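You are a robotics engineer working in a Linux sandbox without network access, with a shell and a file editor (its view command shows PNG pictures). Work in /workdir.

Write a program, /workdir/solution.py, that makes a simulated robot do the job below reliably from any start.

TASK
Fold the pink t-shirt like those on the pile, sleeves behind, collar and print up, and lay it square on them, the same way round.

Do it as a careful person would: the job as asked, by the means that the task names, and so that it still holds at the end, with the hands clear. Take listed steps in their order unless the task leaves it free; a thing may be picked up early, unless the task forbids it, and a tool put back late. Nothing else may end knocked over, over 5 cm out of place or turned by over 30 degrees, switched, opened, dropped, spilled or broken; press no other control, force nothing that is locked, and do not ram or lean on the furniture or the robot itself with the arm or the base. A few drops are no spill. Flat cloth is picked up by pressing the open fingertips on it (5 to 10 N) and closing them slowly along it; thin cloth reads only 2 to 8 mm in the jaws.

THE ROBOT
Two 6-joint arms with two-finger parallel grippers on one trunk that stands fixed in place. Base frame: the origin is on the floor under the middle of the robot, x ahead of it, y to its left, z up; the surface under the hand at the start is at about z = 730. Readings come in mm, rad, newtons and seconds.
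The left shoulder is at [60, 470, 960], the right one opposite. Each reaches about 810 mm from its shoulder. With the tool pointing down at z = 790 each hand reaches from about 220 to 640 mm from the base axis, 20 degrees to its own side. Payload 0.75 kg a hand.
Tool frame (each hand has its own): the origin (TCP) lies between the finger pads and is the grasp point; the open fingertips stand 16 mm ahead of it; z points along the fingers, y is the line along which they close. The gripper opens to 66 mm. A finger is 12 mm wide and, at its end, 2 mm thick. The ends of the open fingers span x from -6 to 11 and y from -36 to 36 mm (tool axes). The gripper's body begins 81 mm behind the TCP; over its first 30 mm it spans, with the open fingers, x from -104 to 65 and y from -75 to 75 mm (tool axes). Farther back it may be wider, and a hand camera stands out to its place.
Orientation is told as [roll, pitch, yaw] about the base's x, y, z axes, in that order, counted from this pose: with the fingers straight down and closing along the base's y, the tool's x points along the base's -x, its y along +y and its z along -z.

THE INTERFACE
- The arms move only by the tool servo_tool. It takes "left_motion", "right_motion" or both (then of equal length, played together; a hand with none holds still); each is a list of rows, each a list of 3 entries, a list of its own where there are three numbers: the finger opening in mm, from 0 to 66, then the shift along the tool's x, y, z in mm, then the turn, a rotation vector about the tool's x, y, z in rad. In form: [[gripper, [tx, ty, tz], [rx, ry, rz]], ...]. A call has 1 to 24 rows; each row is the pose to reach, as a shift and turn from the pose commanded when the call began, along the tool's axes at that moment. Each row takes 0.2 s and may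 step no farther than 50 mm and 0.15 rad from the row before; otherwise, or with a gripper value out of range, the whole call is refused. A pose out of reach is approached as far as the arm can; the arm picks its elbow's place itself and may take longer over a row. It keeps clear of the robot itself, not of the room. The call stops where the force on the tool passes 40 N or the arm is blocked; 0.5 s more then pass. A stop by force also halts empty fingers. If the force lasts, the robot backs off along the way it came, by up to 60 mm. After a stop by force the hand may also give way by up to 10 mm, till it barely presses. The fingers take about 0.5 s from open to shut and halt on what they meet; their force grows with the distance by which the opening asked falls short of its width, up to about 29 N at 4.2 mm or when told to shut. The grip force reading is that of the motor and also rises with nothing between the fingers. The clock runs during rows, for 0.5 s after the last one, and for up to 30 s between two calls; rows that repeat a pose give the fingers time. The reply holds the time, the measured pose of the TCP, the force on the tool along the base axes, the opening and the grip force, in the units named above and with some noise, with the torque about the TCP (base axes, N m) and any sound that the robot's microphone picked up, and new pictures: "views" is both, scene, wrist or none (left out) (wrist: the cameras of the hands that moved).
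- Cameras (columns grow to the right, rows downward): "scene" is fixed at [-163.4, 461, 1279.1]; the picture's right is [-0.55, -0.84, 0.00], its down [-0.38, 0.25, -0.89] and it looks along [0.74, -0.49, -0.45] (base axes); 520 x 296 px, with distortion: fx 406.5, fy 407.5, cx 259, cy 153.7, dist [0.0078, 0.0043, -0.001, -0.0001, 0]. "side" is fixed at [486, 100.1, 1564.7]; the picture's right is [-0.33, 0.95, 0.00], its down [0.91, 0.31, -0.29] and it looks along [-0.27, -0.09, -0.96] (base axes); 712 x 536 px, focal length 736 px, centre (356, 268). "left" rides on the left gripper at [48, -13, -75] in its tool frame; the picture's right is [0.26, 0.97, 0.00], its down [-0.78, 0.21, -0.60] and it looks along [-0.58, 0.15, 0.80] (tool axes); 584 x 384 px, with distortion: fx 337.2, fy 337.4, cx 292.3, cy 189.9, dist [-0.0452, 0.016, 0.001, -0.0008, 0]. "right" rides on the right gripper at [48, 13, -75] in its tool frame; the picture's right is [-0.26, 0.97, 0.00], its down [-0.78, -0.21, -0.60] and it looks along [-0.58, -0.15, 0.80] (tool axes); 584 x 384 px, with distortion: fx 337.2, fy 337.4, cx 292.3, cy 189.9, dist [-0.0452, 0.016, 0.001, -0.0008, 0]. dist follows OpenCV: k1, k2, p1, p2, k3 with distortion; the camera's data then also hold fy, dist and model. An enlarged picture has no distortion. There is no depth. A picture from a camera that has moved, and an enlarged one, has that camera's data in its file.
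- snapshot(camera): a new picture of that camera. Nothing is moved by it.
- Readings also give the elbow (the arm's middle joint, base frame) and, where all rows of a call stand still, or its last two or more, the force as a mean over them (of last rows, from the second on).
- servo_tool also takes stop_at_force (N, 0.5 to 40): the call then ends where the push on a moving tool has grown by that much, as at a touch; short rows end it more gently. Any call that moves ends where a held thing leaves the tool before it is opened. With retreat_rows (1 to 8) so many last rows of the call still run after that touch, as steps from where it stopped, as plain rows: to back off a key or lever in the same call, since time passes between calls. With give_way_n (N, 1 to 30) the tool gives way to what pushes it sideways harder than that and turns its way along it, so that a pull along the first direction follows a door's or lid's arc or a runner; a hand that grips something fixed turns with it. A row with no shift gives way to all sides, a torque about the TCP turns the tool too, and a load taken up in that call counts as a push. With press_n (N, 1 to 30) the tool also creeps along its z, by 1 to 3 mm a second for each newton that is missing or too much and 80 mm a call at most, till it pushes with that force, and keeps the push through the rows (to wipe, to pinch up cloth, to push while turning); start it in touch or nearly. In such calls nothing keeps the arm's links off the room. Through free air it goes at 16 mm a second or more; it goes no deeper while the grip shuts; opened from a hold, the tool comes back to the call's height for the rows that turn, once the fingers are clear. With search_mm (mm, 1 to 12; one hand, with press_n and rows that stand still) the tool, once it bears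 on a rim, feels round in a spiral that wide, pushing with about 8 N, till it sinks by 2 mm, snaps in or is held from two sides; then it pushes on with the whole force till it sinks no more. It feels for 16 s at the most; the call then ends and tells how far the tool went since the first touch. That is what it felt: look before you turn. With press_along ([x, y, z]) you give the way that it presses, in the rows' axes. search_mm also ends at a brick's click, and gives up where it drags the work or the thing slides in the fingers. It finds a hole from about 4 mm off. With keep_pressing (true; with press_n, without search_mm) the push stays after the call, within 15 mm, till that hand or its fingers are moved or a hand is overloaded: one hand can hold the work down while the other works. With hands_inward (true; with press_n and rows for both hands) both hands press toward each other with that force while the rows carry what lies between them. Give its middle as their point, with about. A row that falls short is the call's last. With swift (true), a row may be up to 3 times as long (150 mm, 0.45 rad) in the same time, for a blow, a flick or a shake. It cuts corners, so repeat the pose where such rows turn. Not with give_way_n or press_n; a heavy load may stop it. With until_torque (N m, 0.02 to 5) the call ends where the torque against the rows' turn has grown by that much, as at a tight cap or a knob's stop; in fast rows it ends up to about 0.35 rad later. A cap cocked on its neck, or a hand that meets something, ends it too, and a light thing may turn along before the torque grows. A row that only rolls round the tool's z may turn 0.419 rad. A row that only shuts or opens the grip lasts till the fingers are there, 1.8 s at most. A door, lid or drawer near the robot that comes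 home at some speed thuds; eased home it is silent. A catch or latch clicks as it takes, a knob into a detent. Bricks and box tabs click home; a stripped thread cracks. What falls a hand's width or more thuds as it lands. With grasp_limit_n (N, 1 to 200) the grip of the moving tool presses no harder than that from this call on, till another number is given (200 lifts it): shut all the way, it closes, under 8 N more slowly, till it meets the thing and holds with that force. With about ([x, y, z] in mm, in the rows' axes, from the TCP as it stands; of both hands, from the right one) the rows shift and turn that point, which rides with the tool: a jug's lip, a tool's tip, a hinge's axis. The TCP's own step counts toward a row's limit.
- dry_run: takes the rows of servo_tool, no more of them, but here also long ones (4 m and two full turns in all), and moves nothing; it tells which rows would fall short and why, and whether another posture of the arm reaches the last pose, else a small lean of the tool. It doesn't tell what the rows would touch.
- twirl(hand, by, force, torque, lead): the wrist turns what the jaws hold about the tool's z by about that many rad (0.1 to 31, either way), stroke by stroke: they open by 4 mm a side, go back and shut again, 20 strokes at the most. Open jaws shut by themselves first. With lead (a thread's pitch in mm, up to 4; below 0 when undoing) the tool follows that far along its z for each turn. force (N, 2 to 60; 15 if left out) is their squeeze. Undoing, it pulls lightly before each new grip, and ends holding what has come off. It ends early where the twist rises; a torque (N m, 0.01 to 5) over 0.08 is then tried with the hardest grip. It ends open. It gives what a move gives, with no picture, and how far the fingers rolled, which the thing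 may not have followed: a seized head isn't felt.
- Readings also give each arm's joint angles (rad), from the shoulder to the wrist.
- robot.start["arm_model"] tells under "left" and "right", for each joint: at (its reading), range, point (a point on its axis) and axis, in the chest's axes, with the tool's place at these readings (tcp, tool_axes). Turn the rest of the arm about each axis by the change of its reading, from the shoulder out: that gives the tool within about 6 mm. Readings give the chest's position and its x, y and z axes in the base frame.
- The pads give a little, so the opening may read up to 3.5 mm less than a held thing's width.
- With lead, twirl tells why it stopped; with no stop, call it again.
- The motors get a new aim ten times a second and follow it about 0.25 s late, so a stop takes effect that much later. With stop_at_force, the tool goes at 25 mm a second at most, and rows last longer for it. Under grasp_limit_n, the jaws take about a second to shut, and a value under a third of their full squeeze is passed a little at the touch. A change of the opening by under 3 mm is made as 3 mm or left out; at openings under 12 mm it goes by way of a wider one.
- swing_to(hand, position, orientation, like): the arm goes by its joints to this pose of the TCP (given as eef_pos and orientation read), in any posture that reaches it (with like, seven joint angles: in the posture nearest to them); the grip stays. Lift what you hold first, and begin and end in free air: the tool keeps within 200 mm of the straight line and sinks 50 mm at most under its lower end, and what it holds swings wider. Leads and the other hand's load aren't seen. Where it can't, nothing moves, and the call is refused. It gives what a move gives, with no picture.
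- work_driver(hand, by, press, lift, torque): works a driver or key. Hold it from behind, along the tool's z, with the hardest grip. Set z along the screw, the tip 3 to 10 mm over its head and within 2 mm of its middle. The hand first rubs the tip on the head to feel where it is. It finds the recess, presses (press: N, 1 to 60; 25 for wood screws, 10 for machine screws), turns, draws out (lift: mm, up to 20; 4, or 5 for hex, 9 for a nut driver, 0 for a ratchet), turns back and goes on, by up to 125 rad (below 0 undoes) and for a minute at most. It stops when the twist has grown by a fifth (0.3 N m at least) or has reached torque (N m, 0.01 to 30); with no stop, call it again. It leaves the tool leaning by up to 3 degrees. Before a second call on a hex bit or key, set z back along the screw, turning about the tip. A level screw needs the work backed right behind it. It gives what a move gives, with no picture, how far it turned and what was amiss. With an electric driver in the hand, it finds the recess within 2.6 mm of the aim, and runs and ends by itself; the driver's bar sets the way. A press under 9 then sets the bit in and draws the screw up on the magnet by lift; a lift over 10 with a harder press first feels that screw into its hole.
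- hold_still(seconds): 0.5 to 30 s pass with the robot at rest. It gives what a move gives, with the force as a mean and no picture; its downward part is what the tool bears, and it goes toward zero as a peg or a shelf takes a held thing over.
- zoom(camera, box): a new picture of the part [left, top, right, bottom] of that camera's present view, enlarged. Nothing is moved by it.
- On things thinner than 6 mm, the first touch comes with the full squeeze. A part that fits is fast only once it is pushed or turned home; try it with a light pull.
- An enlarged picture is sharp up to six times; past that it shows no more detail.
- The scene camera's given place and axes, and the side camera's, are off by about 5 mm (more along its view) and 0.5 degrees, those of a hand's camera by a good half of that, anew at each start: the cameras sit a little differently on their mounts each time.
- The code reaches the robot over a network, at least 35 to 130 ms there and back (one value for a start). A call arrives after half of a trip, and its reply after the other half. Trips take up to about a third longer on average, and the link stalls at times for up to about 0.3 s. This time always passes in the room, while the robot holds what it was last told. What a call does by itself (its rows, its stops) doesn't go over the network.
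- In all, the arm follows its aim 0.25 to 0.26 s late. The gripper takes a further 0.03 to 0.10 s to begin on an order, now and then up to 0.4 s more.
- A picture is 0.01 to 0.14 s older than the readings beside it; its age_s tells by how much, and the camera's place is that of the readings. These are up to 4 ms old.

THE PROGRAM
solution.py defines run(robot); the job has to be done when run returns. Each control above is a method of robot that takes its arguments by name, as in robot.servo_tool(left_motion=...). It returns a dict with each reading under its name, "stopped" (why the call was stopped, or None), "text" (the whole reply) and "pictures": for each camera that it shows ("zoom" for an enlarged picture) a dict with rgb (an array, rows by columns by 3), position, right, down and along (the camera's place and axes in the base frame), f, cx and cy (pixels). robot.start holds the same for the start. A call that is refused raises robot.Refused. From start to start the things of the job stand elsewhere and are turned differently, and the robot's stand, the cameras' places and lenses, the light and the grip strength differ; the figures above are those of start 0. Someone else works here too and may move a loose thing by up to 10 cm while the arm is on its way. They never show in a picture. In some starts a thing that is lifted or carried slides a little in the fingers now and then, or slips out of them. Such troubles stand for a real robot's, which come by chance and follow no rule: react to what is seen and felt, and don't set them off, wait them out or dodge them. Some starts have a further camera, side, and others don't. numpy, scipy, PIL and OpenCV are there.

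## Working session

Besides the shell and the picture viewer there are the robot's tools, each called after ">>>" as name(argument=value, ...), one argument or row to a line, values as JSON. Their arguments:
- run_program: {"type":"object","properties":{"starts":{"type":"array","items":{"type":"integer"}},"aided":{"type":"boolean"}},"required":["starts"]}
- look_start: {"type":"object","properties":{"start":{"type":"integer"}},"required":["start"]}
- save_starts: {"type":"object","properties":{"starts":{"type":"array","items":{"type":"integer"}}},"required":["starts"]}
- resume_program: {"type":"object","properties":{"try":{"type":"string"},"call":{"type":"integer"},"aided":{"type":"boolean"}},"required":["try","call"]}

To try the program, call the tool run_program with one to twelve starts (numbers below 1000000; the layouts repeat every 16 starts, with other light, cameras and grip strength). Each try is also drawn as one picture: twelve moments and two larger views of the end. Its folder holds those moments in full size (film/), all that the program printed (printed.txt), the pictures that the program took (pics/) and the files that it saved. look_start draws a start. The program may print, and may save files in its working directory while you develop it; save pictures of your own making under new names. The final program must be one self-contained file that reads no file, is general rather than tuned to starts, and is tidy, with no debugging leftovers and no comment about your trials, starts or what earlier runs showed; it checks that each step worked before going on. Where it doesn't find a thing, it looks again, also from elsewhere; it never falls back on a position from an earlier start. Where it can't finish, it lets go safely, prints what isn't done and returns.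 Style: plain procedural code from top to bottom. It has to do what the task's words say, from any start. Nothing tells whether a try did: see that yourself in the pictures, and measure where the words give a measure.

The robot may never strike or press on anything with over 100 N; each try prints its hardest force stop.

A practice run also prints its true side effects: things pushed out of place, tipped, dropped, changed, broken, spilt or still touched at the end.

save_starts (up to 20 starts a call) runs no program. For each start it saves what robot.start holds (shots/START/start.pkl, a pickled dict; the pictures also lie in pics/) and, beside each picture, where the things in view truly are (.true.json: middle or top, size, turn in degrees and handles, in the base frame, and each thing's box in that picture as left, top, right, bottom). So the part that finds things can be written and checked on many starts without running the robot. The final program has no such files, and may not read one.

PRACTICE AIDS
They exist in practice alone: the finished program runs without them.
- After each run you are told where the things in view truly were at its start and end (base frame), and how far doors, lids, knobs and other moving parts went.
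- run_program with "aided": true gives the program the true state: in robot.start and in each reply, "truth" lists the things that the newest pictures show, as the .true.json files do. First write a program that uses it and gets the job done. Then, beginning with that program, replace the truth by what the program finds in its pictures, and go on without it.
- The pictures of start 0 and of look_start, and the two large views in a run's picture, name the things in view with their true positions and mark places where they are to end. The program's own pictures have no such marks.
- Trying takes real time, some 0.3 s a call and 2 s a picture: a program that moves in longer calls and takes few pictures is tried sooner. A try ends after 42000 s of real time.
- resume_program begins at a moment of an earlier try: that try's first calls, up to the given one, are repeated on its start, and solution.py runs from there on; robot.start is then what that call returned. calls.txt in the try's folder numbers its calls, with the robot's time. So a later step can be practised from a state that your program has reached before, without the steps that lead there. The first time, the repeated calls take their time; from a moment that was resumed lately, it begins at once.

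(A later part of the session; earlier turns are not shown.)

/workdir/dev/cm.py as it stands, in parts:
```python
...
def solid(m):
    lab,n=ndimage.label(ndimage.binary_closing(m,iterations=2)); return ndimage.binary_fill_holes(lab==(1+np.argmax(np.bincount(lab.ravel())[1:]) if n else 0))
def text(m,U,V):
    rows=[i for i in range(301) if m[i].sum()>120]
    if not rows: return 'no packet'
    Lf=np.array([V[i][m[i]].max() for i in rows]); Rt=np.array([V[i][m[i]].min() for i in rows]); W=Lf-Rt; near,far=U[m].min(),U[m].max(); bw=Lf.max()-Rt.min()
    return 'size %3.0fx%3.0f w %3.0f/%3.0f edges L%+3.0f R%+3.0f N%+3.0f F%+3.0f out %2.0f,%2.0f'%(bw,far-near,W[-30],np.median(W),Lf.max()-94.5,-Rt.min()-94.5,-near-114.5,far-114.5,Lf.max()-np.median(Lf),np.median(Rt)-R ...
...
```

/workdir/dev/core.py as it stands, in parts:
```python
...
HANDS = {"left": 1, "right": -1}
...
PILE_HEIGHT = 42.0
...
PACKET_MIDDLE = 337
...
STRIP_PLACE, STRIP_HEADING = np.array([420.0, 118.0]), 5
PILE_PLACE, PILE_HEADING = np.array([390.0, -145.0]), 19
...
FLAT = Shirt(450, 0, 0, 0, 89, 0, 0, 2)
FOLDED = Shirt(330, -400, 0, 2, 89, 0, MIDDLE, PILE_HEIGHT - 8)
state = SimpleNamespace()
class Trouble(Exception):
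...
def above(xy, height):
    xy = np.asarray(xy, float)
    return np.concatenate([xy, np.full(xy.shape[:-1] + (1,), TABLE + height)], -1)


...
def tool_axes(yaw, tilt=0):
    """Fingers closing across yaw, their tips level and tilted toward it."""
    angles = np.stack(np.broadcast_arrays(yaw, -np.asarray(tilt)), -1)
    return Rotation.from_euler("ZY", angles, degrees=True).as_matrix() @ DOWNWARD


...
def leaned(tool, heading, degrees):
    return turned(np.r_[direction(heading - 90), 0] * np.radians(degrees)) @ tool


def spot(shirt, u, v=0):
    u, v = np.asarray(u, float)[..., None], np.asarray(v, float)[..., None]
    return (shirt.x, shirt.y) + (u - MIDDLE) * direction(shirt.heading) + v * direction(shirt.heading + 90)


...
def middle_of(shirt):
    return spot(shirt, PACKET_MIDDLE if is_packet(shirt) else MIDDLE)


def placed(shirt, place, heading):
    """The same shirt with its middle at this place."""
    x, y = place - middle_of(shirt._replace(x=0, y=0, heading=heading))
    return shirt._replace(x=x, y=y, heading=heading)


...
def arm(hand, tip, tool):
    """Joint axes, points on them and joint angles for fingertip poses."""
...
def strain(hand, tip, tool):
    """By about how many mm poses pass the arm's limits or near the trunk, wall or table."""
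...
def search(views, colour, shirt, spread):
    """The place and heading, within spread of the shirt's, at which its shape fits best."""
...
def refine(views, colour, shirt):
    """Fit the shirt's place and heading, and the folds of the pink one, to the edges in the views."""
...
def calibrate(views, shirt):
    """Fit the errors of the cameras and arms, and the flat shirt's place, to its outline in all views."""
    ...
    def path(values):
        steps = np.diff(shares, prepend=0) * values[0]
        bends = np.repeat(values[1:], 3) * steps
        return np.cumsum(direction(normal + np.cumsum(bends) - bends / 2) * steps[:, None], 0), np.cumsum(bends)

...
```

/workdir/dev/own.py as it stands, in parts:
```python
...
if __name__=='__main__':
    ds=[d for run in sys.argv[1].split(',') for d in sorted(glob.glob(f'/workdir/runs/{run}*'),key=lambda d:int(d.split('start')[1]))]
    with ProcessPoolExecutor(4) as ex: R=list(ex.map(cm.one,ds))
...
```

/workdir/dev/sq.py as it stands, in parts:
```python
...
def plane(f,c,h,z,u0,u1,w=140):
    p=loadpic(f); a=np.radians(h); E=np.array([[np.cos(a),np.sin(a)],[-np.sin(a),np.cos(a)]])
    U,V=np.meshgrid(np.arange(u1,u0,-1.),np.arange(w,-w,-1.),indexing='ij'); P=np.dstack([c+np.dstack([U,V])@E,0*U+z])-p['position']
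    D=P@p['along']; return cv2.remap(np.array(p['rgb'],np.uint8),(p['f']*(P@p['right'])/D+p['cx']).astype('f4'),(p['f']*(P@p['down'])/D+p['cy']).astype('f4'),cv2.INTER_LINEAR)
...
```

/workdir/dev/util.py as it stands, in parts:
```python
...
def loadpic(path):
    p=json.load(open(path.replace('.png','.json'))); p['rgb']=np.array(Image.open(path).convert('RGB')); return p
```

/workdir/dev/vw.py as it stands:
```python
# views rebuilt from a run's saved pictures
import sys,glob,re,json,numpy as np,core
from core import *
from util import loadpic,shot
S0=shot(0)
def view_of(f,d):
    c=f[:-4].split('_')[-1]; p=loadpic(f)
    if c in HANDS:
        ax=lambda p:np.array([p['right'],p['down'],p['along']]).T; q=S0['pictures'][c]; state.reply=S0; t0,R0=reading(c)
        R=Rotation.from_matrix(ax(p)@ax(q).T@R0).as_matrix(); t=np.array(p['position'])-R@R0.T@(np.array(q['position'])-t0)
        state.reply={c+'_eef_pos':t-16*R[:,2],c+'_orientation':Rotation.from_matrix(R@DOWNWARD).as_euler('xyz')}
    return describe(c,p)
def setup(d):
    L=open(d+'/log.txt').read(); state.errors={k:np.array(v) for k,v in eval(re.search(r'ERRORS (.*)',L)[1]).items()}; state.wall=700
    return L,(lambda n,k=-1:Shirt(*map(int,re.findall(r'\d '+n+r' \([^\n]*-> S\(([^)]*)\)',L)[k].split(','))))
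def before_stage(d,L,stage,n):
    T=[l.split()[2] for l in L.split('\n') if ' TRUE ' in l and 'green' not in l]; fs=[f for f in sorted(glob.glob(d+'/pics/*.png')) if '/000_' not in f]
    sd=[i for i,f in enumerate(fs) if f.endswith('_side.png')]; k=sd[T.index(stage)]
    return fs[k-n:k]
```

>>> run_program(
  starts=[166,167,168,169,170,171,172,173,174,175,176,177],
)

```text
start 166: the program ran to its end; ended at 182 s after 151 calls; force stops 0; side effects: none; picture: runs/085_start166/film.png
truly, at the start (base frame, mm): stencilled pink t-shirt middle [465.0, 115.0, 732.0], its own corners (two of the hem, then the upper outer ends) [[226.0, 271.0, 732.0], [242.0, -62.0, 732.0], [592.0, -131.0, 733.0], [568.0, 373.0, 733.0]], the middle of its top edge [668.0, 125.0, 732.0], 100% lying open; folded green t-shirt middle [398.0, -393.0, 761.0], turned -101.0 degrees; folded yellow t-shirt middle [407.0, -395.0, 740.0], turned -104.0 degrees
truly, at the end (base frame, mm): stencilled pink t-shirt middle [386.0, -382.0, 785.0], its own corners (two of the hem, then the upper outer ends) [[474.0, -346.0, 779.0], [461.0, -467.0, 775.0], [441.0, -355.0, 785.0], [428.0, -383.0, 777.0]], the middle of its top edge [494.0, -414.0, 773.0], 28% lying open; folded green t-shirt middle [402.0, -384.0, 761.0], turned -101.0 degrees; folded yellow t-shirt middle [411.0, -386.0, 740.0], turned -104.0 degrees; shut orange tin middle [308.0, -658.0, 740.0], turned -110.0 degrees

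start 167: the program ran to its end; ended at 192 s after 150 calls; force stops 0; side effects: none; picture: runs/085_start167/film.png
truly, at the start (base frame, mm): stencilled pink t-shirt middle [463.0, 129.0, 732.0], its own corners (two of the hem, then the upper outer ends) [[203.0, 248.0, 732.0], [268.0, -79.0, 732.0], [624.0, -96.0, 732.0], [526.0, 399.0, 733.0]], the middle of its top edge [662.0, 169.0, 732.0], 100% lying open; folded green t-shirt middle [440.0, -346.0, 761.0], turned -86.0 degrees; folded yellow t-shirt middle [453.0, -340.0, 740.0], turned -89.0 degrees
truly, at the end (base frame, mm): stencilled pink t-shirt middle [428.0, -345.0, 787.0], its own corners (two of the hem, then the upper outer ends) [[491.0, -309.0, 773.0], [507.0, -396.0, 773.0], [492.0, -303.0, 791.0], [473.0, -383.0, 787.0]], the middle of its top edge [542.0, -353.0, 773.0], 28% lying open; folded green t-shirt middle [443.0, -342.0, 761.0], turned -87.0 degrees; folded yellow t-shirt middle [456.0, -334.0, 740.0], turned -89.0 degrees; shut orange tin middle [308.0, -608.0, 740.0], turned -110.0 degrees; shut green tin middle [357.0, -675.0, 740.0], turned -85.0 degrees; shut purple tin middle [250.0, -670.0, 740.0], turned -78.0 degrees

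start 168: the program ran to its end; ended at 220 s after 173 calls; force stops 0; side effects: none; picture: runs/085_start168/film.png
truly, at the start (base frame, mm): stencilled pink t-shirt middle [417.0, -122.0, 732.0], its own corners (two of the hem, then the upper outer ends) [[180.0, 37.0, 732.0], [191.0, -295.0, 732.0], [540.0, -370.0, 733.0], [522.0, 134.0, 732.0]], the middle of its top edge [620.0, -115.0, 732.0], 100% lying open; folded green t-shirt middle [430.0, -580.0, 761.0], turned -84.0 degrees
truly, at the end (base frame, mm): stencilled pink t-shirt middle [423.0, -570.0, 788.0], its own corners (two of the hem, then the upper outer ends) [[513.0, -541.0, 781.0], [511.0, -609.0, 776.0], [468.0, -517.0, 799.0], [452.0, -563.0, 780.0]], the middle of its top edge [533.0, -562.0, 773.0], 27% lying open; folded green t-shirt middle [438.0, -578.0, 761.0], turned -85.0 degrees; folded yellow t-shirt middle [450.0, -570.0, 740.0], turned -88.0 degrees

start 169: the program ran to its end; ended at 198 s after 158 calls; force stops 0; side effects: none; picture: runs/085_start169/film.png
truly, at the start (base frame, mm): stencilled pink t-shirt middle [440.0, 121.0, 732.0], its own corners (two of the hem, then the upper outer ends) [[242.0, 326.0, 732.0], [183.0, -2.0, 732.0], [508.0, -148.0, 733.0], [598.0, 349.0, 733.0]], the middle of its top edge [640.0, 85.0, 732.0], 100% lying open; folded green t-shirt middle [495.0, -423.0, 761.0], turned -115.0 degrees; folded yellow t-shirt middle [504.0, -419.0, 740.0], turned -118.0 degrees
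truly, at the end (base frame, mm): stencilled pink t-shirt middle [474.0, -421.0, 786.0], its own corners (two of the hem, then the upper outer ends) [[557.0, -411.0, 781.0], [537.0, -476.0, 777.0], [544.0, -415.0, 786.0], [511.0, -442.0, 776.0]], the middle of its top edge [583.0, -445.0, 779.0], 28% lying open; folded green t-shirt middle [488.0, -430.0, 761.0], turned -102.0 degrees; folded yellow t-shirt middle [499.0, -431.0, 740.0], turned -105.0 degrees; shut orange tin middle [308.0, -658.0, 740.0], turned -110.0 degrees

start 170: the program ran to its end; ended at 179 s after 151 calls; force stops 0; side effects: none; picture: runs/085_start170/film.png
truly, at the start (base frame, mm): stencilled pink t-shirt middle [424.0, 167.0, 732.0], its own corners (two of the hem, then the upper outer ends) [[194.0, 335.0, 732.0], [191.0, 2.0, 732.0], [537.0, -86.0, 733.0], [541.0, 418.0, 733.0]], the middle of its top edge [627.0, 166.0, 732.0], 100% lying open; folded green t-shirt middle [399.0, -294.0, 761.0], turned -107.0 degrees; folded yellow t-shirt middle [408.0, -292.0, 740.0], turned -110.0 degrees
truly, at the end (base frame, mm): stencilled pink t-shirt middle [378.0, -297.0, 785.0], its own corners (two of the hem, then the upper outer ends) [[465.0, -265.0, 776.0], [453.0, -366.0, 776.0], [438.0, -254.0, 786.0], [428.0, -310.0, 782.0]], the middle of its top edge [485.0, -335.0, 773.0], 28% lying open; folded green t-shirt middle [388.0, -298.0, 761.0], turned -103.0 degrees; folded yellow t-shirt middle [398.0, -299.0, 740.0], turned -105.0 degrees; shut orange tin middle [308.0, -608.0, 740.0], turned -110.0 degrees; shut green tin middle [357.0, -675.0, 740.0], turned -85.0 degrees; shut purple tin middle [250.0, -670.0, 740.0], turned -78.0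 degrees

start 171: the program ran to its end; ended at 192 s after 164 calls; force stops 0; side effects: none; picture: runs/085_start171/film.png
truly, at the start (base frame, mm): stencilled pink t-shirt middle [464.0, -64.0, 732.0], its own corners (two of the hem, then the upper outer ends) [[233.0, 103.0, 732.0], [232.0, -230.0, 732.0], [578.0, -317.0, 733.0], [579.0, 188.0, 733.0]], the middle of its top edge [667.0, -64.0, 732.0], 100% lying open; folded green t-shirt middle [453.0, -518.0, 761.0], turned -89.0 degrees; folded yellow t-shirt middle [463.0, -514.0, 740.0], turned -92.0 degrees
truly, at the end (base frame, mm): stencilled pink t-shirt middle [441.0, -503.0, 789.0], its own corners (two of the hem, then the upper outer ends) [[530.0, -479.0, 778.0], [521.0, -538.0, 776.0], [498.0, -453.0, 794.0], [469.0, -532.0, 780.0]], the middle of its top edge [548.0, -505.0, 773.0], 25% lying open; folded green t-shirt middle [459.0, -501.0, 761.0], turned -89.0 degrees; folded yellow t-shirt middle [470.0, -498.0, 740.0], turned -92.0 degrees

start 172: the program ran to its end; ended at 226 s after 165 calls; force stops 0; side effects: none; picture: runs/085_start172/film.png
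truly, at the start (base frame, mm): stencilled pink t-shirt middle [481.0, 138.0, 732.0], its own corners (two of the hem, then the upper outer ends) [[269.0, 330.0, 732.0], [232.0, -1.0, 732.0], [567.0, -125.0, 733.0], [623.0, 377.0, 733.0]], the middle of its top edge [683.0, 116.0, 732.0], 100% lying open; folded green t-shirt middle [540.0, -391.0, 761.0], turned -115.0 degrees; folded yellow t-shirt middle [549.0, -386.0, 740.0], turned -118.0 degrees
truly, at the end (base frame, mm): stencilled pink t-shirt middle [539.0, -393.0, 787.0], its own corners (two of the hem, then the upper outer ends) [[630.0, -384.0, 774.0], [609.0, -434.0, 780.0], [591.0, -367.0, 792.0], [568.0, -442.0, 781.0]], the middle of its top edge [649.0, -412.0, 773.0], 27% lying open; folded green t-shirt middle [554.0, -398.0, 761.0], turned -101.0 degrees; folded yellow t-shirt middle [554.0, -402.0, 740.0], turned -99.0 degrees; shut orange tin middle [358.0, -658.0, 740.0], turned -110.0 degrees

start 173: the program ran to its end; ended at 198 s after 166 calls; force stops 0; side effects: none; picture: runs/085_start173/film.png
truly, at the start (base frame, mm): stencilled pink t-shirt middle [499.0, -105.0, 732.0], its own corners (two of the hem, then the upper outer ends) [[305.0, 103.0, 732.0], [239.0, -223.0, 732.0], [562.0, -375.0, 733.0], [661.0, 120.0, 733.0]], the middle of its top edge [698.0, -145.0, 732.0], 100% lying open; folded green t-shirt middle [474.0, -528.0, 761.0], turned -60.0 degrees; folded yellow t-shirt middle [480.0, -524.0, 740.0], turned -63.0 degrees
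truly, at the end (base frame, mm): stencilled pink t-shirt middle [480.0, -522.0, 788.0], its own corners (two of the hem, then the upper outer ends) [[550.0, -447.0, 776.0], [589.0, -528.0, 777.0], [500.0, -461.0, 789.0], [524.0, -524.0, 778.0]], the middle of its top edge [581.0, -482.0, 773.0], 26% lying open; folded green t-shirt middle [491.0, -520.0, 761.0], turned -62.0 degrees; folded yellow t-shirt middle [496.0, -515.0, 740.0], turned -64.0 degrees

start 174: the program ran to its end; ended at 182 s after 154 calls; force stops 0; side effects: none; picture: runs/085_start174/film.png
truly, at the start (base frame, mm): stencilled pink t-shirt middle [449.0, -34.0, 732.0], its own corners (two of the hem, then the upper outer ends) [[225.0, 142.0, 732.0], [211.0, -191.0, 732.0], [553.0, -291.0, 733.0], [574.0, 213.0, 733.0]], the middle of its top edge [652.0, -43.0, 732.0], 100% lying open; folded green t-shirt middle [383.0, -454.0, 761.0], turned -99.0 degrees; folded yellow t-shirt middle [393.0, -457.0, 740.0], turned -101.0 degrees
truly, at the end (base frame, mm): stencilled pink t-shirt middle [384.0, -439.0, 788.0], its own corners (two of the hem, then the upper outer ends) [[464.0, -424.0, 775.0], [439.0, -483.0, 777.0], [454.0, -439.0, 784.0], [425.0, -476.0, 782.0]], the middle of its top edge [494.0, -463.0, 773.0], 27% lying open; folded green t-shirt middle [390.0, -451.0, 761.0], turned -98.0 degrees; folded yellow t-shirt middle [399.0, -451.0, 740.0], turned -102.0 degrees

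start 175: the program ran to its end; ended at 180 s after 151 calls; force stops 0; side effects: none; picture: runs/085_start175/film.png
truly, at the start (base frame, mm): stencilled pink t-shirt middle [453.0, 49.0, 732.0], its own corners (two of the hem, then the upper outer ends) [[213.0, 203.0, 732.0], [231.0, -130.0, 732.0], [582.0, -196.0, 733.0], [554.0, 308.0, 733.0]], the middle of its top edge [656.0, 61.0, 732.0], 100% lying open; folded green t-shirt middle [433.0, -476.0, 761.0], turned -78.0 degrees; folded yellow t-shirt middle [444.0, -463.0, 740.0], turned -81.0 degrees
truly, at the end (base frame, mm): stencilled pink t-shirt middle [429.0, -467.0, 787.0], its own corners (two of the hem, then the upper outer ends) [[503.0, -399.0, 776.0], [511.0, -483.0, 776.0], [464.0, -406.0, 789.0], [467.0, -473.0, 780.0]], the middle of its top edge [546.0, -451.0, 773.0], 27% lying open; folded green t-shirt middle [448.0, -468.0, 761.0], turned -77.0 degrees; folded yellow t-shirt middle [459.0, -456.0, 740.0], turned -81.0 degrees; shut orange tin middle [308.0, -708.0, 740.0], turned -110.0 degrees

start 176: the program ran to its end; ended at 189 s after 149 calls; force stops 0; side effects: none; picture: runs/085_start176/film.png
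truly, at the start (base frame, mm): stencilled pink t-shirt middle [451.0, 90.0, 732.0], its own corners (two of the hem, then the upper outer ends) [[248.0, 291.0, 732.0], [196.0, -38.0, 732.0], [525.0, -177.0, 733.0], [604.0, 322.0, 733.0]], the middle of its top edge [651.0, 59.0, 732.0], 100% lying open; folded green t-shirt middle [438.0, -336.0, 761.0], turned -99.0 degrees; folded yellow t-shirt middle [448.0, -339.0, 740.0], turned -101.0 degrees
truly, at the end (base frame, mm): stencilled pink t-shirt middle [419.0, -324.0, 788.0], its own corners (two of the hem, then the upper outer ends) [[475.0, -316.0, 773.0], [499.0, -350.0, 776.0], [464.0, -279.0, 796.0], [465.0, -324.0, 790.0]], the middle of its top edge [528.0, -323.0, 773.0], 26% lying open; folded green t-shirt middle [437.0, -332.0, 761.0], turned -92.0 degrees; folded yellow t-shirt middle [447.0, -330.0, 740.0], turned -94.0 degrees; shut orange tin middle [308.0, -608.0, 740.0], turned -110.0 degrees; shut green tin middle [357.0, -675.0, 740.0], turned -85.0 degrees; shut purple tin middle [250.0, -670.0, 740.0], turned -78.0 degrees

start 177: the program ran to its end; ended at 179 s after 149 calls; force stops 0; side effects: none; picture: runs/085_start177/film.png
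truly, at the start (base frame, mm): stencilled pink t-shirt middle [463.0, 142.0, 732.0], its own corners (two of the hem, then the upper outer ends) [[226.0, 301.0, 732.0], [237.0, -32.0, 732.0], [586.0, -106.0, 733.0], [569.0, 398.0, 733.0]], the middle of its top edge [666.0, 149.0, 732.0], 100% lying open; folded green t-shirt middle [475.0, -314.0, 761.0], turned -61.0 degrees; folded yellow t-shirt middle [481.0, -309.0, 740.0], turned -64.0 degrees
truly, at the end (base frame, mm): stencilled pink t-shirt middle [460.0, -312.0, 788.0], its own corners (two of the hem, then the upper outer ends) [[491.0, -256.0, 773.0], [576.0, -311.0, 781.0], [485.0, -251.0, 802.0], [492.0, -289.0, 777.0]], the middle of its top edge [562.0, -264.0, 776.0], 27% lying open; folded green t-shirt middle [476.0, -305.0, 761.0], turned -58.0 degrees; folded yellow t-shirt middle [482.0, -301.0, 740.0], turned -62.0 degrees; shut orange tin middle [358.0, -608.0, 740.0], turned -110.0 degrees; shut green tin middle [407.0, -675.0, 740.0], turned -85.0 degrees; shut purple tin middle [300.0, -670.0, 740.0], turned -78.0 degrees
```

```bash
cd /workdir/dev; for d in ../runs/085_start*; do echo -n "$(basename $d):[$(cat $d/printed.txt)] "; done; echo; cat >> truth.txt <<'E'
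166 402 -384 -101
167 443 -342 -87
168 438 -578 -85
169 488 -430 -102
170 388 -298 -103
171 459 -501 -89
172 554 -398 -101
173 491 -520 -62
174 390 -451 -98
175 448 -468 -77
176 437 -332 -92
177 476 -305 -58
E
rm -f a.png; OMP_NUM_THREADS=1 python3 own.py 085; OMP_NUM_THREADS=1 python3 cm.py 085 | sed 's/.*| //' | paste - - 
```

```text
085_start166:[] 085_start167:[] 085_start168:[] 085_start169:[] 085_start170:[] 085_start171:[] 085_start172:[] 085_start173:[] 085_start174:[] 085_start175:[] 085_start176:[] 085_start177:[] 
166 size 206x226 edges L +8 R +8 N -0 F -2 out 10, 8 ; own  +2° 203x229 out  7, 6 fill 0.86 
167 size 201x228 edges L +2 R+10 N +4 F -4 out  7, 7 ; own  -4° 197x229 out  5, 2 fill 0.89 
168 size 201x223 edges L+14 R -2 N -0 F -6 out 14, 5 ; own  +4° 196x225 out  9, 4 fill 0.86 
169 size 217x221 edges L+16 R+12 N -6 F -2 out 12, 9 ; own  +2° 218x219 out  9,12 fill 0.84 
170 size 206x227 edges L+10 R +6 N -2 F +0 out 15, 4 ; own  +1° 204x228 out 13, 4 fill 0.86 
171 size 191x220 edges L -2 R +4 N +4 F-12 out 11, 3 ; own  +0° 191x220 out 11, 3 fill 0.85 
172 size 193x220 edges L +0 R +4 N -4 F -6 out  3, 6 ; own  -0° 193x219 out  4, 6 fill 0.89 
173 size 189x223 edges L +0 R -0 N -6 F -0 out  7, 8 ; own  +0° 189x223 out  7, 8 fill 0.86 
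174 size 213x224 edges L+18 R +6 N-10 F +4 out 14,14 ; own  -3° 213x218 out 17,10 fill 0.83 
175 size 194x230 edges L +6 R -0 N +4 F -2 out  7, 8 ; own  -2° 190x231 out  5, 4 fill 0.88 
176 size 181x229 edges L -2 R -6 N +4 F -4 out  3, 5 ; own  +0° 181x229 out  3, 5 fill 0.90 
177 size 192x231 edges L +4 R -0 N +6 F -4 out  5, 5 ; own  +2° 192x228 out  2, 8 fill 0.87 
end size 203x227 w 179/186 edges L +6 R +8 N +6 F -8 out 10, 7	end size 198x230 w 171/187 edges L -6 R+14 N +6 F -4 out  7, 5
end size 192x223 w 168/183 edges L +8 R -4 N +2 F -8 out  5, 5	end size 208x221 w 191/200 edges L +8 R+10 N +6 F-14 out  6, 4
end size 208x229 w 176/186 edges L+12 R +6 N -8 F +8 out 15, 7	end size 185x222 w 166/176 edges L -4 R +0 N +8 F-16 out  6, 2
end size 194x220 w 178/184 edges L +8 R -4 N -8 F -0 out  5, 4	end size 192x223 w 162/179 edges L -2 R +4 N +2 F -8 out  5, 8
end size 200x229 w 173/185 edges L+12 R -2 N -6 F +6 out  4,11	end size 193x230 w 172/182 edges L +6 R -2 N +6 F -6 out  9, 5
end size 183x233 w 173/174 edges L +4 R-10 N +2 F +2 out  2, 6	end size 190x227 w 176/181 edges L -4 R +6 N +2 F -4 out  3, 6
```

View /workdir/dev/a.png

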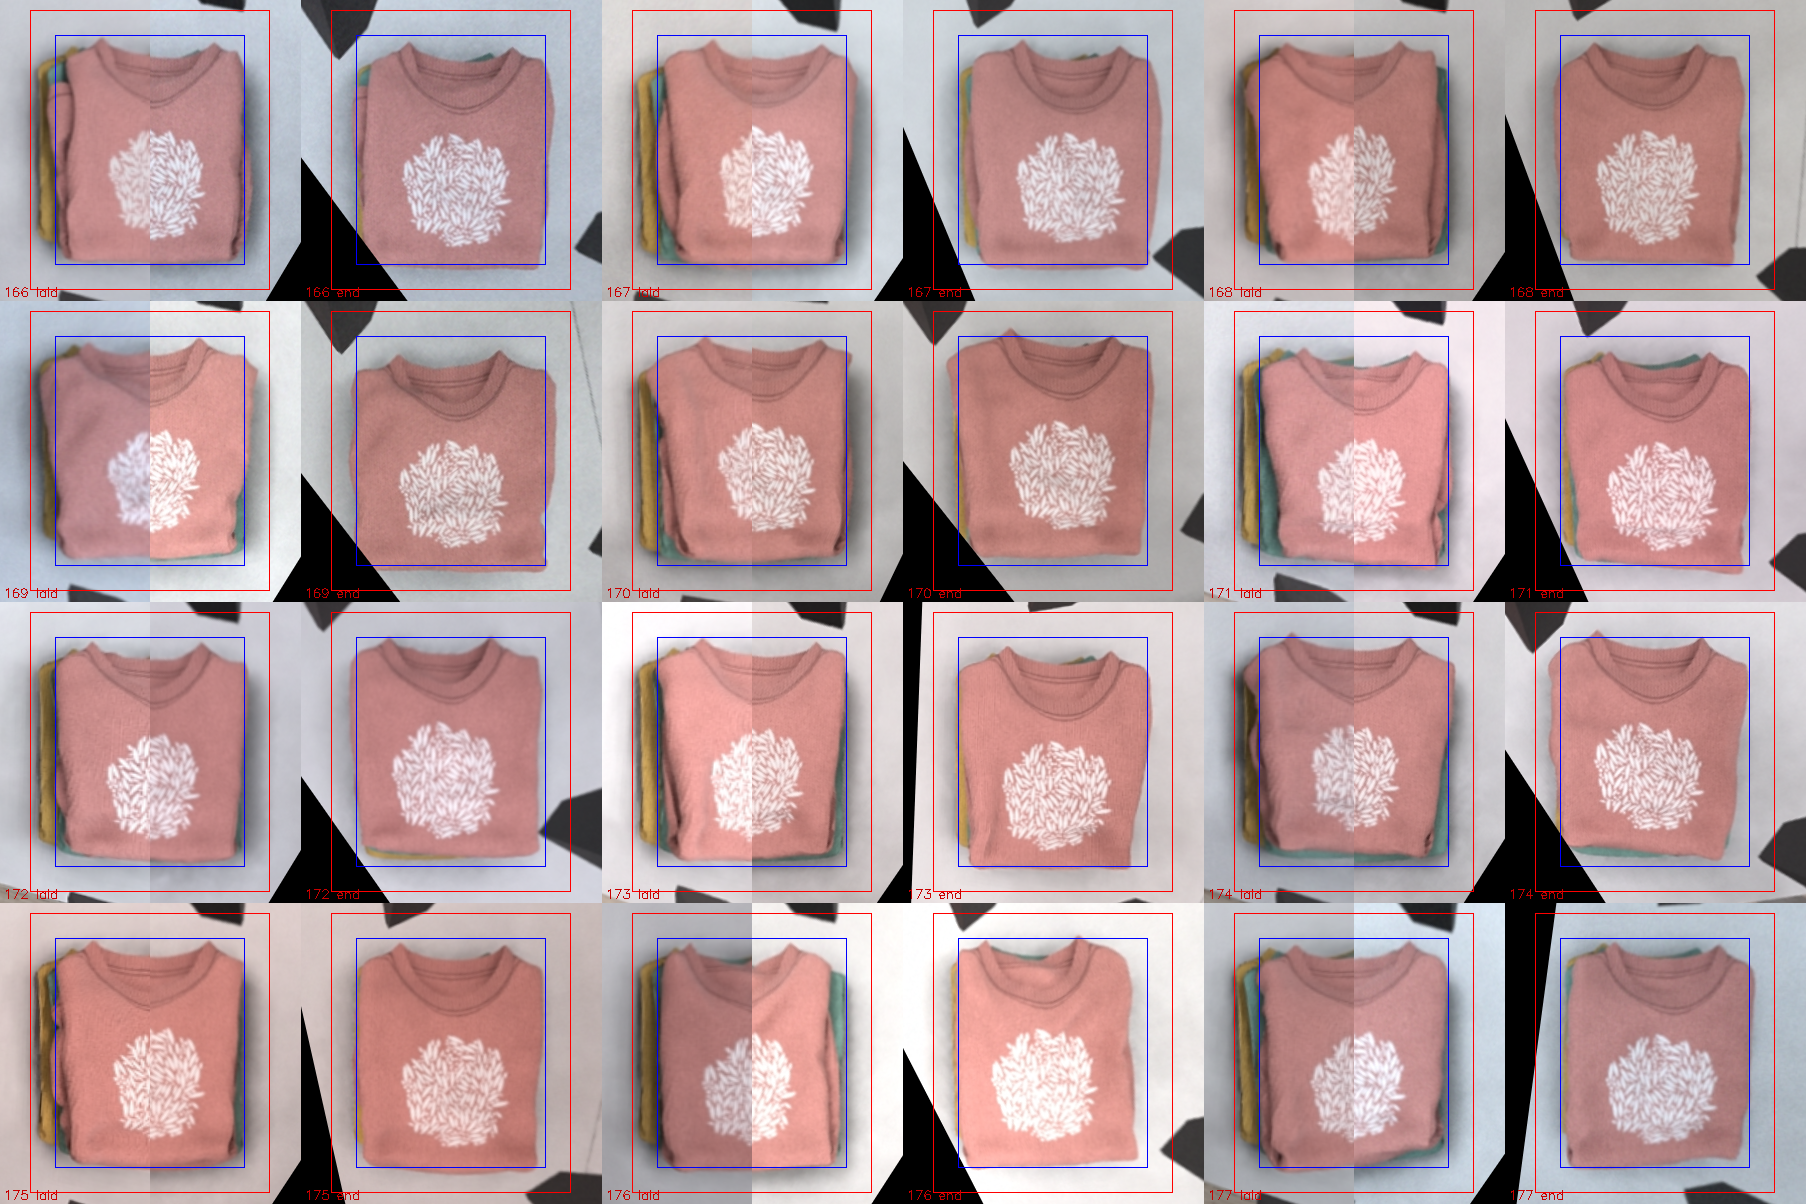

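```bash
cd /workdir/dev; cat sq.py; echo ---; cat vw.py; echo ---; cat hs.py | head -40
```

```text
# sq.py RUN_start,... -> per run: the strip on the table and the landing stages, upright, from the side camera
import sys,glob,numpy as np,cv2
from me import *
def plane(f,c,h,z,u0,u1,w=140):
    p=loadpic(f); a=np.radians(h); E=np.array([[np.cos(a),np.sin(a)],[-np.sin(a),np.cos(a)]])
    U,V=np.meshgrid(np.arange(u1,u0,-1.),np.arange(w,-w,-1.),indexing='ij'); P=np.dstack([c+np.dstack([U,V])@E,0*U+z])-p['position']
    D=P@p['along']; return cv2.remap(np.array(p['rgb'],np.uint8),(p['f']*(P@p['right'])/D+p['cx']).astype('f4'),(p['f']*(P@p['down'])/D+p['cy']).astype('f4'),cv2.INTER_LINEAR)
def allframes(d):
    L=open(d+'/log.txt').read().split('\n'); fs=[f for f in sorted(glob.glob(d+'/pics/*_side.png')) if '/000_' not in f]
    return [(l.split()[2],f,np.array(json.loads(l.split()[3]),float),np.array(json.loads(l.split()[4]),float)) for l,f in zip([l for l in L if ' TRUE ' in l and 'green' not in l],fs)]
if __name__=='__main__':
  rows=[]
  for nm in sys.argv[1].split(','):
    d='../runs/'+nm.replace('_','_start'); A=allframes(d); g=list(frames(d,'stand_clear'))[0][2]; ims=[]
    for tag,f,C,c in [a for a in A if a[0]=='fold_side']+[[a for a in A if a[0]=='slide_shirt'][-1]]:
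        h=np.degrees(np.arctan2(*(C[4,:2]-c[:2])[::-1])); ims.append(plane(f,C[4,:2],h,742,-260,40))
    K=[a for a in A if a[0]=='carry'][-3:]+[[a for a in A if a[0]=='stand_clear'][0]]
    ims+=[plane(f,g[0],g[1],786,-130,170) for _,f,_,_ in K]
    r=np.hstack(ims); cv2.putText(r,nm,(3,296),0,.5,(200,0,0)); rows.append(r)
  Image.fromarray(np.vstack(rows)).save('a.png')
---
# views rebuilt from a run's saved pictures
import sys,glob,re,json,numpy as np,core
from core import *
from util import loadpic,shot
S0=shot(0)
def view_of(f,d):
    c=f[:-4].split('_')[-1]; p=loadpic(f)
    if c in HANDS:
        ax=lambda p:np.array([p['right'],p['down'],p['along']]).T; q=S0['pictures'][c]; state.reply=S0; t0,R0=reading(c)
        R=Rotation.from_matrix(ax(p)@ax(q).T@R0).as_matrix(); t=np.array(p['position'])-R@R0.T@(np.array(q['position'])-t0)
        state.reply={c+'_eef_pos':t-16*R[:,2],c+'_orientation':Rotation.from_matrix(R@DOWNWARD).as_euler('xyz')}
    return describe(c,p)
def setup(d):
    L=open(d+'/log.txt').read(); state.errors={k:np.array(v) for k,v in eval(re.search(r'ERRORS (.*)',L)[1]).items()}; state.wall=700
    return L,(lambda n,k=-1:Shirt(*map(int,re.findall(r'\d '+n+r' \([^\n]*-> S\(([^)]*)\)',L)[k].split(','))))
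def before_stage(d,L,stage,n):
    T=[l.split()[2] for l in L.split('\n') if ' TRUE ' in l and 'green' not in l]; fs=[f for f in sorted(glob.glob(d+'/pics/*.png')) if '/000_' not in f]
    sd=[i for i,f in enumerate(fs) if f.endswith('_side.png')]; k=sd[T.index(stage)]
    return fs[k-n:k]
---
# hs.py RUNS -> true corners relative to the hands at each carry stage
import sys,glob,re,json,numpy as np
from me import frames,measure
T=[];names=[];M=[]
for run in sys.argv[1].split(','):
  for d in sorted(glob.glob(f'../runs/{run}_*'),key=lambda d:int(d.split('start')[1])):
    L=open(d+'/log.txt').read().split('\n'); rows=[]; hands=None; seen=False
    for l in L:
        m=re.search(r'l(\[[^\]]*\])w.* r(\[[^\]]*\])w',l)
        if m: hands=np.array([json.loads(m[1]),json.loads(m[2])],float)
        if ' draw_pile (' in l: seen=True
        if seen and ' pinch (' in l: pinch=hands; rows=[]; C=last
        if ' TRUE ' in l and 'green' not in l:
            last=np.array(json.loads(l.split()[3]),float)
            if 'TRUE carry' in l:
                def rel(C,hands):
                    ev=(hands[0]-hands[1])[:2]; ev/=np.linalg.norm(ev); D=C-hands.mean(0); return np.c_[D[:,:2]@ev,D[:,:2]@[ev[1],-ev[0]],D[:,2]]
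                if not rows: rows.append(rel(C,pinch))
                rows.append(rel(last,hands))
    if len(rows)!=6: continue
    T.append(rows); names.append(d[8:].replace('start',''))
    F=list(frames(d,'stand_clear'))[:1]; t=measure(*F[0][1:])[0]; M.append([float(x) for x in re.findall(r'[-+]?\d+\.?\d*',t)[:14]]+['CUT' in t])
T=np.array(T); M=np.array(M,float); print(len(T))
for k,s in enumerate(('strip','130','top','landed','low','down')):
    print('%7s'%s,' | '.join('%s v%4.0f±%2.0f u%4.0f z%4.0f±%2.0f'%(n,T[:,k,i,0].mean(),T[:,k,i,0].std(),T[:,k,i,1].mean(),T[:,k,i,2].mean(),T[:,k,i,2].std()) for i,n in((0,'hemL'),(1,'hemR'),(3,'slvL'),(2,'slvR'),(4,'neck'))))
np.savez('hs.npz',T=T,M=M,names=names)
if len(sys.argv)>2:
    for n,t,m in zip(names,T,M): print(n,'W%3d L%+3d R%+3d'%(m[0],m[5],m[6]),' | '.join(' '.join('%4.0f'%t[k,i,0] for i in(0,1,3,2,4)) for k in(0,2,3,5)))
```

```bash
cd /workdir/dev; cat > ad.py <<'E'
# ad.py RUNS -> strip features and the laid packet's measures, from the program's own pictures
from own import *
def feats(d):
    fs=[f for f in sorted(glob.glob(d+'/pics/*.png')) if '/000_' not in f and not f.endswith('_side.png')]; cam=[f[:-4].split('_')[-1] for f in fs]
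    state.wall=700; state.errors={"left": np.zeros(15), "right": np.zeros(15), "scene": np.zeros(6)}
    V=[view_of(f,d) for f in fs[:10]]; calibrate(V[3:],search(V[3:],'pink',search(V[:3],'pink',FLAT,45),12))
    high=lambda i:json.load(open(fs[i][:-4]+'.json'))['position'][2]>1020
    K=[i for i in range(len(fs)-2) if cam[i:i+3]==['left','right','scene'] and high(i) and high(i+1)]
    k=K[-1]; j=max(i for i in range(k) if cam[i]=='right' and high(i) and cam[i-1]!='left' and (cam[i+1]!='scene' or os.path.exists(d+'/log.txt')))
    v=[view_of(fs[j],d)]; pile=refine(v,'green',search(v,'green',placed(FOLDED,PILE_PLACE,PILE_HEADING),45)); fr=(*middle_of(pile),pile.heading)
    (a,ma,U,Vv),(b,mb,_,_)=[plane(loadpic(fs[i]),view_of(fs[i],d),fr,784) for i in(k,k+1)]
    m=solid(np.where(Vv>0,ma,mb)); t=cm.text(m,U,Vv)
    s=max(i for i in K if i<j); v=[view_of(f,d) for f in fs[s:s+3]]
    sh=refine(v,'pink',search(v,'pink',placed(FLAT._replace(folds=2,height=10),STRIP_PLACE,STRIP_HEADING),30))
    ims=[]; prof=[]
    for i in (0,1):
        im,mm,U,Vv=plane(loadpic(fs[s+i]),v[i],(*spot(sh,337),sh.heading),740); mm=solid(mm); ims.append(im)
        prof.append([ (Vv[150-(u-337)][mm[150-(u-337)]]*(1-2*i)).max(initial=0) for u in (220,260,300,340,370,400)])
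    return os.path.basename(d).replace('start',''),sh,prof,[float(x) for x in re.findall(r'[-+]?\d+\.?\d*',t)],np.where((Vv>0)[...,None],*ims),np.where((Vv>0)[...,None],a,b)
if __name__=='__main__':
    ds=[d for run in sys.argv[1].split(',') for d in sorted(glob.glob(f'/workdir/runs/{run}*'),key=lambda d:int(d.split('start')[1]))]
    with ProcessPoolExecutor(4) as ex: R=list(ex.map(feats,ds))
    old=pickle.load(open('ad.pkl','rb')) if os.path.exists('ad.pkl') else {}
    old.update({r[0]:r for r in R}); pickle.dump(old,open('ad.pkl','wb'))
    for n,sh,prof,M,_,_ in R: print(n,'w%3.0f t%+3.0f'%(sh.width,sh.taper),'L',*map(int,prof[0]),'R',*map(int,prof[1]),'| W%3.0f L%+3.0f R%+3.0f out %2.0f,%2.0f own %3.0f %2.0f,%2.0f'%(M[0],M[2],M[3],M[6],M[7],M[9],M[11],M[12]))
E
OMP_NUM_THREADS=1 python3 ad.py 075,083,084,085
```

```text
075_154 w 85 t -2 L 85 84 83 86 88 88 R 86 86 86 87 87 88 | W197 L -6 R+14 out  8, 9 own 197  8, 9
075_155 w 85 t -3 L 84 85 87 86 85 83 R 80 81 85 91 94 95 | W187 L -8 R +6 out  5, 5 own 186  6, 2
075_156 w 86 t -4 L 86 85 85 87 84 84 R 84 85 86 90 90 90 | W187 L-12 R+10 out  3, 9 own 187  8, 4
075_157 w 84 t +2 L 84 84 86 89 89 89 R 82 83 84 90 92 95 | W190 L -4 R +4 out  6,14 own 188  9, 5
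075_158 w 86 t -5 L 86 84 85 86 86 84 R 86 85 87 88 90 92 | W194 L -8 R+14 out  5, 7 own 189  2, 2
075_159 w 83 t -5 L 84 83 81 81 80 79 R 84 82 81 84 85 88 | W186 L +0 R -4 out  9,12 own 176  3, 5
075_160 w 83 t +1 L 83 83 84 86 85 83 R 82 82 84 87 88 90 | W200 L +4 R +6 out  6,10 own 198 10, 3
075_161 w 81 t -3 L 83 82 79 78 79 79 R 81 81 79 80 85 87 | W203 L+16 R -2 out 16, 6 own 203 16, 6
075_162 w 85 t -3 L 85 85 84 86 87 82 R 82 83 84 88 89 92 | W197 L+12 R -4 out 13, 9 own 197 15, 6
075_163 w 85 t -4 L 85 84 85 85 84 84 R 84 83 85 90 93 93 | W193 L +4 R +0 out  5, 3 own 190  3, 4
075_164 w 92 t +3 L 91 92 93 97 97 96 R 95 94 93 95 96 95 | W208 L +6 R+12 out  7,12 own 205 10, 5
075_165 w 84 t -1 L 86 84 85 86 86 85 R 82 83 89 95 99 103 | W213 L+20 R +4 out 18, 7 own 214 16,10
083_130 w 84 t -3 L 86 85 83 85 84 78 R 82 81 84 88 91 94 | W195 L +6 R -0 out  9, 5 own 196 14, 2
083_131 w 81 t -5 L 80 80 81 83 82 77 R 79 79 82 86 88 91 | W191 L+10 R -8 out 10, 4 own 184  3, 4
083_135 w 86 t +1 L 86 85 87 88 88 88 R 85 86 86 89 91 91 | W184 L +0 R -6 out  4, 4 own 180  3, 2
083_137 w 83 t -2 L 82 81 82 84 83 82 R 83 83 83 83 83 86 | W204 L+16 R -2 out 14, 5 own 204 17, 2
083_139 w 77 t -5 L 78 77 76 74 71 68 R 73 74 78 81 87 88 | W171 L-10 R -8 out  6, 5 own 171  6, 5
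083_141 w 79 t -1 L 79 79 80 80 80 77 R 77 77 78 83 88 92 | W183 L -2 R -4 out 11,11 own 183 12,10
083_145 w 88 t +1 L 90 89 87 90 91 88 R 87 87 88 91 93 94 | W204 L+22 R -8 out 10, 3 own 201  8, 2
083_147 w 82 t -5 L 82 82 81 84 81 77 R 80 80 80 85 88 92 | W176 L -2 R-10 out  9, 4 own 172  8, 3
083_148 w 87 t -1 L 87 87 87 89 91 88 R 88 87 89 90 93 92 | W192 L +6 R -4 out 11, 5 own 187  7, 3
083_152 w 85 t -9 L 86 82 81 81 79 77 R 81 82 86 91 93 94 | W177 L-10 R -2 out  4, 2 own 177  4, 2
083_159 w 88 t -2 L 89 88 88 89 87 85 R 87 87 89 92 94 96 | W187 L +0 R -2 out  8, 9 own 177  3, 2
083_165 w 81 t +0 L 81 82 82 82 80 80 R 79 79 83 91 94 98 | W195 L+12 R -6 out 19, 4 own 195 19, 4
084_130 w 84 t -3 L 83 83 85 88 87 83 R 82 83 85 89 93 92 | W216 L+22 R +4 out 21, 6 own 211 17, 5
084_131 w 86 t -2 L 85 85 85 89 90 87 R 86 86 88 91 94 96 | W191 L +4 R -2 out  6, 4 own 191  6, 4
084_135 w 80 t -8 L 81 78 77 77 76 75 R 77 77 83 86 88 88 | W190 L -2 R +4 out  4, 8 own 188  6, 3
084_137 w 88 t -3 L 89 87 84 86 88 87 R 88 88 87 87 87 91 | W217 L+18 R+10 out  9,10 own 217 11, 8
084_139 w 80 t -6 L 79 78 78 79 79 80 R 77 80 83 87 89 89 | W202 L +8 R +6 out 13, 9 own 202 17, 4
084_141 w 85 t -5 L 84 82 83 84 85 85 R 82 83 84 89 92 96 | W192 L +8 R -6 out  6, 4 own 190  4, 4
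084_145 w 87 t -2 L 88 86 85 87 88 88 R 84 86 87 89 90 92 | W214 L+20 R +6 out 10, 5 own 214  9, 6
084_147 w 84 t -7 L 84 82 81 80 80 81 R 82 81 81 84 89 90 | W192 L -0 R +4 out  9, 5 own 189  5, 6
084_148 w 85 t -1 L 84 82 84 86 87 89 R 84 85 87 88 89 89 | W202 L+12 R +0 out 12, 2 own 202 10, 4
084_159 w 83 t -7 L 82 81 83 85 80 79 R 83 82 82 82 84 85 | W193 L+10 R -6 out 10, 7 own 188  5, 3
084_161 w 85 t -2 L 85 84 83 85 87 87 R 85 83 84 85 88 88 | W192 L +6 R -4 out  8, 6 own 191  5, 8
084_165 w 76 t -3 L 78 77 78 77 72 67 R 74 76 81 89 95 95 | W198 L +2 R +8 out 13,15 own 198 13,15
085_166 w 86 t -7 L 87 85 84 85 85 81 R 85 85 85 90 92 92 | W206 L +8 R +8 out 10, 8 own 203  7, 6
085_167 w 83 t -5 L 83 82 82 82 79 77 R 80 80 80 85 90 90 | W201 L +2 R+10 out  7, 7 own 197  5, 2
085_168 w 84 t -1 L 84 84 84 84 85 84 R 82 82 84 89 90 91 | W201 L+14 R -2 out 14, 5 own 196  9, 4
085_169 w 92 t +2 L 93 92 92 95 96 97 R 92 91 93 95 95 98 | W217 L+16 R+12 out 12, 9 own 218  9,12
085_170 w 86 t -6 L 84 83 82 85 85 86 R 84 83 85 87 89 89 | W206 L+10 R +6 out 15, 4 own 204 13, 4
085_171 w 80 t -6 L 81 79 79 80 78 73 R 77 78 83 87 90 89 | W191 L -2 R +4 out 11, 3 own 191 11, 3
085_172 w 87 t -0 L 88 86 87 86 88 87 R 88 86 87 90 91 92 | W193 L +0 R +4 out  3, 6 own 193  4, 6
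085_173 w 79 t -6 L 78 78 78 77 76 76 R 78 76 74 77 78 81 | W189 L +0 R -0 out  7, 8 own 189  7, 8
085_174 w 81 t +3 L 80 81 83 87 86 85 R 80 81 82 86 87 92 | W213 L+18 R +6 out 14,14 own 213 17,10
085_175 w 84 t -4 L 85 83 83 83 84 81 R 84 83 84 89 91 95 | W194 L +6 R -0 out  7, 8 own 190  5, 4
085_176 w 85 t -1 L 85 85 85 87 84 82 R 83 84 85 88 90 89 | W181 L -2 R -6 out  3, 5 own 181  3, 5
085_177 w 85 t -6 L 85 83 83 85 84 83 R 83 82 84 89 92 97 | W192 L +4 R -0 out  5, 5 own 192  2, 8
```

```bash
cd /workdir/runs; for d in 07[6-9]* 08[0-2]* 06[5-9]* 07[0-4]*; do [ -f $d/solution.py ] && echo "$d $(grep '^V=' $d/solution.py | cut -c1-230)"; done 2>/dev/null | awk '!s[$2 $3 $4 $5 $6 $7 $8]++' | head -24; cd ../dev; for r in 076 077 078 079 080 081 082; do python3 me.py $r stand_clear:0 2>/dev/null | cut -c1-90 | head -2; done
```

```text
076_start145 V=dict(DEAD=5,ST=0.2,SQ=1)
077_start145 V=dict(STEPS=[('left',385,[(155,28),(120,36),(98,46),(75,50)],40,18),('left',385,[(140,40),(105,46),(80,50),(58,52)],40,18)])
078_start141 V=dict(TL=[((58,49),(-8,-8)),((58,49),(-20,-20)),((36,36),(12,12))])
079_start141 V=dict(TL=[((49,49),(12,12)),((49,49),(12,12)),((36,36),(12,12))])
080_start141 V=dict(RISE=[(12,75,38,38,2),(24,130,40,40,4),(30,160,41,41,5),(35,185,42,42,6),(40,210,43,43,7),(40,235,44,44,8),(40,280,45,45,9)])
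081_start141 V=dict(RISE=[(0,55,37,37,0),(-110,55,37,37,0),(-70,95,39,39,4),(-25,130,40,40,8),(10,160,41,41,10),(40,185,42,42,12),(62,210,43,43,12),(66,240,44,44,12),(60,280,45,45,12)])
082_start141 V=dict(RISE=[(12,75,50,50,2),(24,125,62,62,4),(30,160,62,62,5),(40,210,62,62,7),(40,280,62,62,9)],TL=[((60,60),(-6,-6)),((58,58),(-20,-20)),((36,36),(12,12))])
065_start147 V=dict(STEPS=[('wipe',(42,-52),(60,-70)),('square_up',),('tug',(52,-58),(62,-62)),('square_up',)])
066_start147 V=dict(STEPS=[('tug',(45,-60),(68,-68)),('square_up',)])
067_start147 V=dict(STEPS=[('wipe',(30,-45),(80,-90),395,40,3),('wipe',(30,-45),(80,-90),360,40,3),('square_up',)])
068_start142 
069_start139 V=dict()
076_145  size 222x237 w 175/191/222 edges L+44 R-10 N -0 F +8 out 26, 3 fill 0.80 neck 114
077_145  size 222x237 w 175/191/222 edges L+44 R-10 N -0 F +8 out 26, 3 fill 0.80 neck 114
078_141  size 213x210 w 210/207/213 edges L+14 R+10 N-18 F -2 out  4, 2 fill 0.54 neck  95
079_141  size 217x195 w 209/210/216 edges L+16 R+12 N-30 F -4 out  5, 2 fill 0.55 neck  94
080_141  size 212x221 w 169/184/212 edges L+16 R +6 N -6 F -2 out 20, 7 fill 0.82 neck  91
081_141  size 207x222 w 172/181/206 edges L+14 R +4 N -6 F -0 out 19, 7 fill 0.84 neck  97
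082_141  size 195x227 w 168/178/195 edges L +8 R -2 N -0 F -2 out 15, 3 fill 0.85 neck  92
```

```bash
cd /workdir/dev; python3 - <<'E'
from core import *
state.wall=680
pile=placed(FOLDED,PILE_PLACE,PILE_HEADING)
pts=[(147,280),(77,200),(37,157),(-3,113),(-43,70),(-91,18)]
for hand,side in HANDS.items():
  print(hand,'  bend deg (strain) at',pts)
  for tilt in (49,54,57,60):
    for lean in (-10,0,12,24):
      o=[]
      for a,h in pts:
        tip=above(spot(pile,PACKET_MIDDLE+a,side*44),PILE_HEIGHT+h); tool=leaned(tool_axes(pile.heading-side*90,tilt),pile.heading,lean)
        j=arm(hand,tip,tool); o.append('%3.0f/%4.0f(%2.0f)'%(np.degrees(j.bend),np.degrees(j.twist),strain(hand,tip,tool)))
      if hand=='left' or (lean==12): print(tilt,'%3d'%lean,*o)
E
grep -h "lean" ../runs/084_start130/log.txt ../runs/084_start137/log.txt | cut -c1-80
```

```text
left   bend deg (strain) at [(147, 280), (77, 200), (37, 157), (-3, 113), (-43, 70), (-91, 18)]
49 -10  68/ -31(20)  42/ -38( 0)  33/ -42( 0)  24/ -50( 0)  17/ -62( 1)  11/ -89(23)
49   0  59/ -25(10)  36/ -28( 0)  26/ -31( 0)  17/ -34( 0)   9/ -41(27)   2/ -86(53)
49  12  49/ -16( 0)  28/ -13( 0)  19/  -9( 0)  11/   4(20)   7/  40(37)   9/  96(30)
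49  24  39/  -4( 0)  22/   9( 0)  15/  27( 6)  13/  57(15)  15/  83( 9)  19/  98(32)
54 -10  56/ -37( 4)  35/ -47( 0)  27/ -56( 0)  20/ -70( 0)  15/ -92( 9)  13/-129(36)
54   0  49/ -31( 0)  29/ -39( 0)  20/ -46( 0)  12/ -62(18)   7/-102(36)   9/-166(100)
54  12  40/ -23( 0)  21/ -25( 0)  12/ -25(20)   3/ -21(49)   4/ 140(55)  12/ 141(56)
54  24  31/ -12( 0)  13/   1(13)   7/  35(35)   8/  97(32)  14/ 118(15)  20/ 123(30)
57 -10  51/ -41( 0)  32/ -54( 0)  24/ -66( 0)  19/ -85( 0)  16/-111( 5)  17/-144(61)
57   0  44/ -36( 0)  25/ -47( 0)  17/ -60( 0)  11/ -87(21)  10/-133(41)  14/-171(108)
57  12  36/ -28( 0)  17/ -36( 1)   8/ -49(31)   3/-133(49)   9/ 167(102)  16/ 154(79)
57  24  27/ -19( 0)   9/ -12(29)   2/  64(52)   9/ 132(41)  15/ 137(48)  22/ 135(46)
60 -10  46/ -46( 0)  29/ -63( 0)  23/ -78( 0)  19/-101( 0)  18/-127(31)  21/-153(77)
60   0  40/ -41( 0)  23/ -58( 0)  16/ -78( 4)  12/-112(17)  14/-147(67)  19/-173(112)
60  12  32/ -35( 0)  14/ -53(10)   7/ -86(34)   8/-154(79)  13/ 176(117)  20/ 162(93)
60  24  24/ -27( 0)   6/ -42(40)   4/ 175(116)  11/ 156(83)  18/ 150(72)  25/ 145(63)
right   bend deg (strain) at [(147, 280), (77, 200), (37, 157), (-3, 113), (-43, 70), (-91, 18)]
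49  12  87/  49( 0)  71/  53( 0)  65/  57( 0)  59/  62( 0)  54/  69( 0)  50/  80(10)
54  12  88/  54( 0)  73/  58( 0)  68/  61( 0)  63/  66( 0)  59/  72( 0)  56/  81(22)
57  12  88/  58( 0)  75/  61( 0)  70/  64( 0)  66/  68( 0)  62/  73( 0)  59/  81(29)
60  12  88/  61( 0)  77/  64( 0)  72/  66( 0)  68/  70( 0)  65/  74( 0)  62/  81(34)
119.9   lean ['[-54,-7,0,-87]', '[54,2,0,97]']
123.7   lean ['[-49,-23,0,-75]', '[59,10,0,116]']
128.6   lean ['[-49,-24,0,-76]', '[54,11,0,114]']
132.4   lean ['[-34,-24,0,-78]', '[50,7,0,115]']
134.7   lean ['[-30,-13,0,-72]', '[38,2,0,113]']
122.3   lean ['[-54,-6,0,-88]', '[54,2,0,96]']
126.3   lean ['[-50,-22,0,-77]', '[54,8,0,114]']
131.0   lean ['[-50,-22,0,-78]', '[54,10,0,112]']
134.7   lean ['[-35,-22,0,-80]', '[50,6,0,113]']
137.0   lean ['[-31,-12,0,-74]', '[38,0,0,111]']
```

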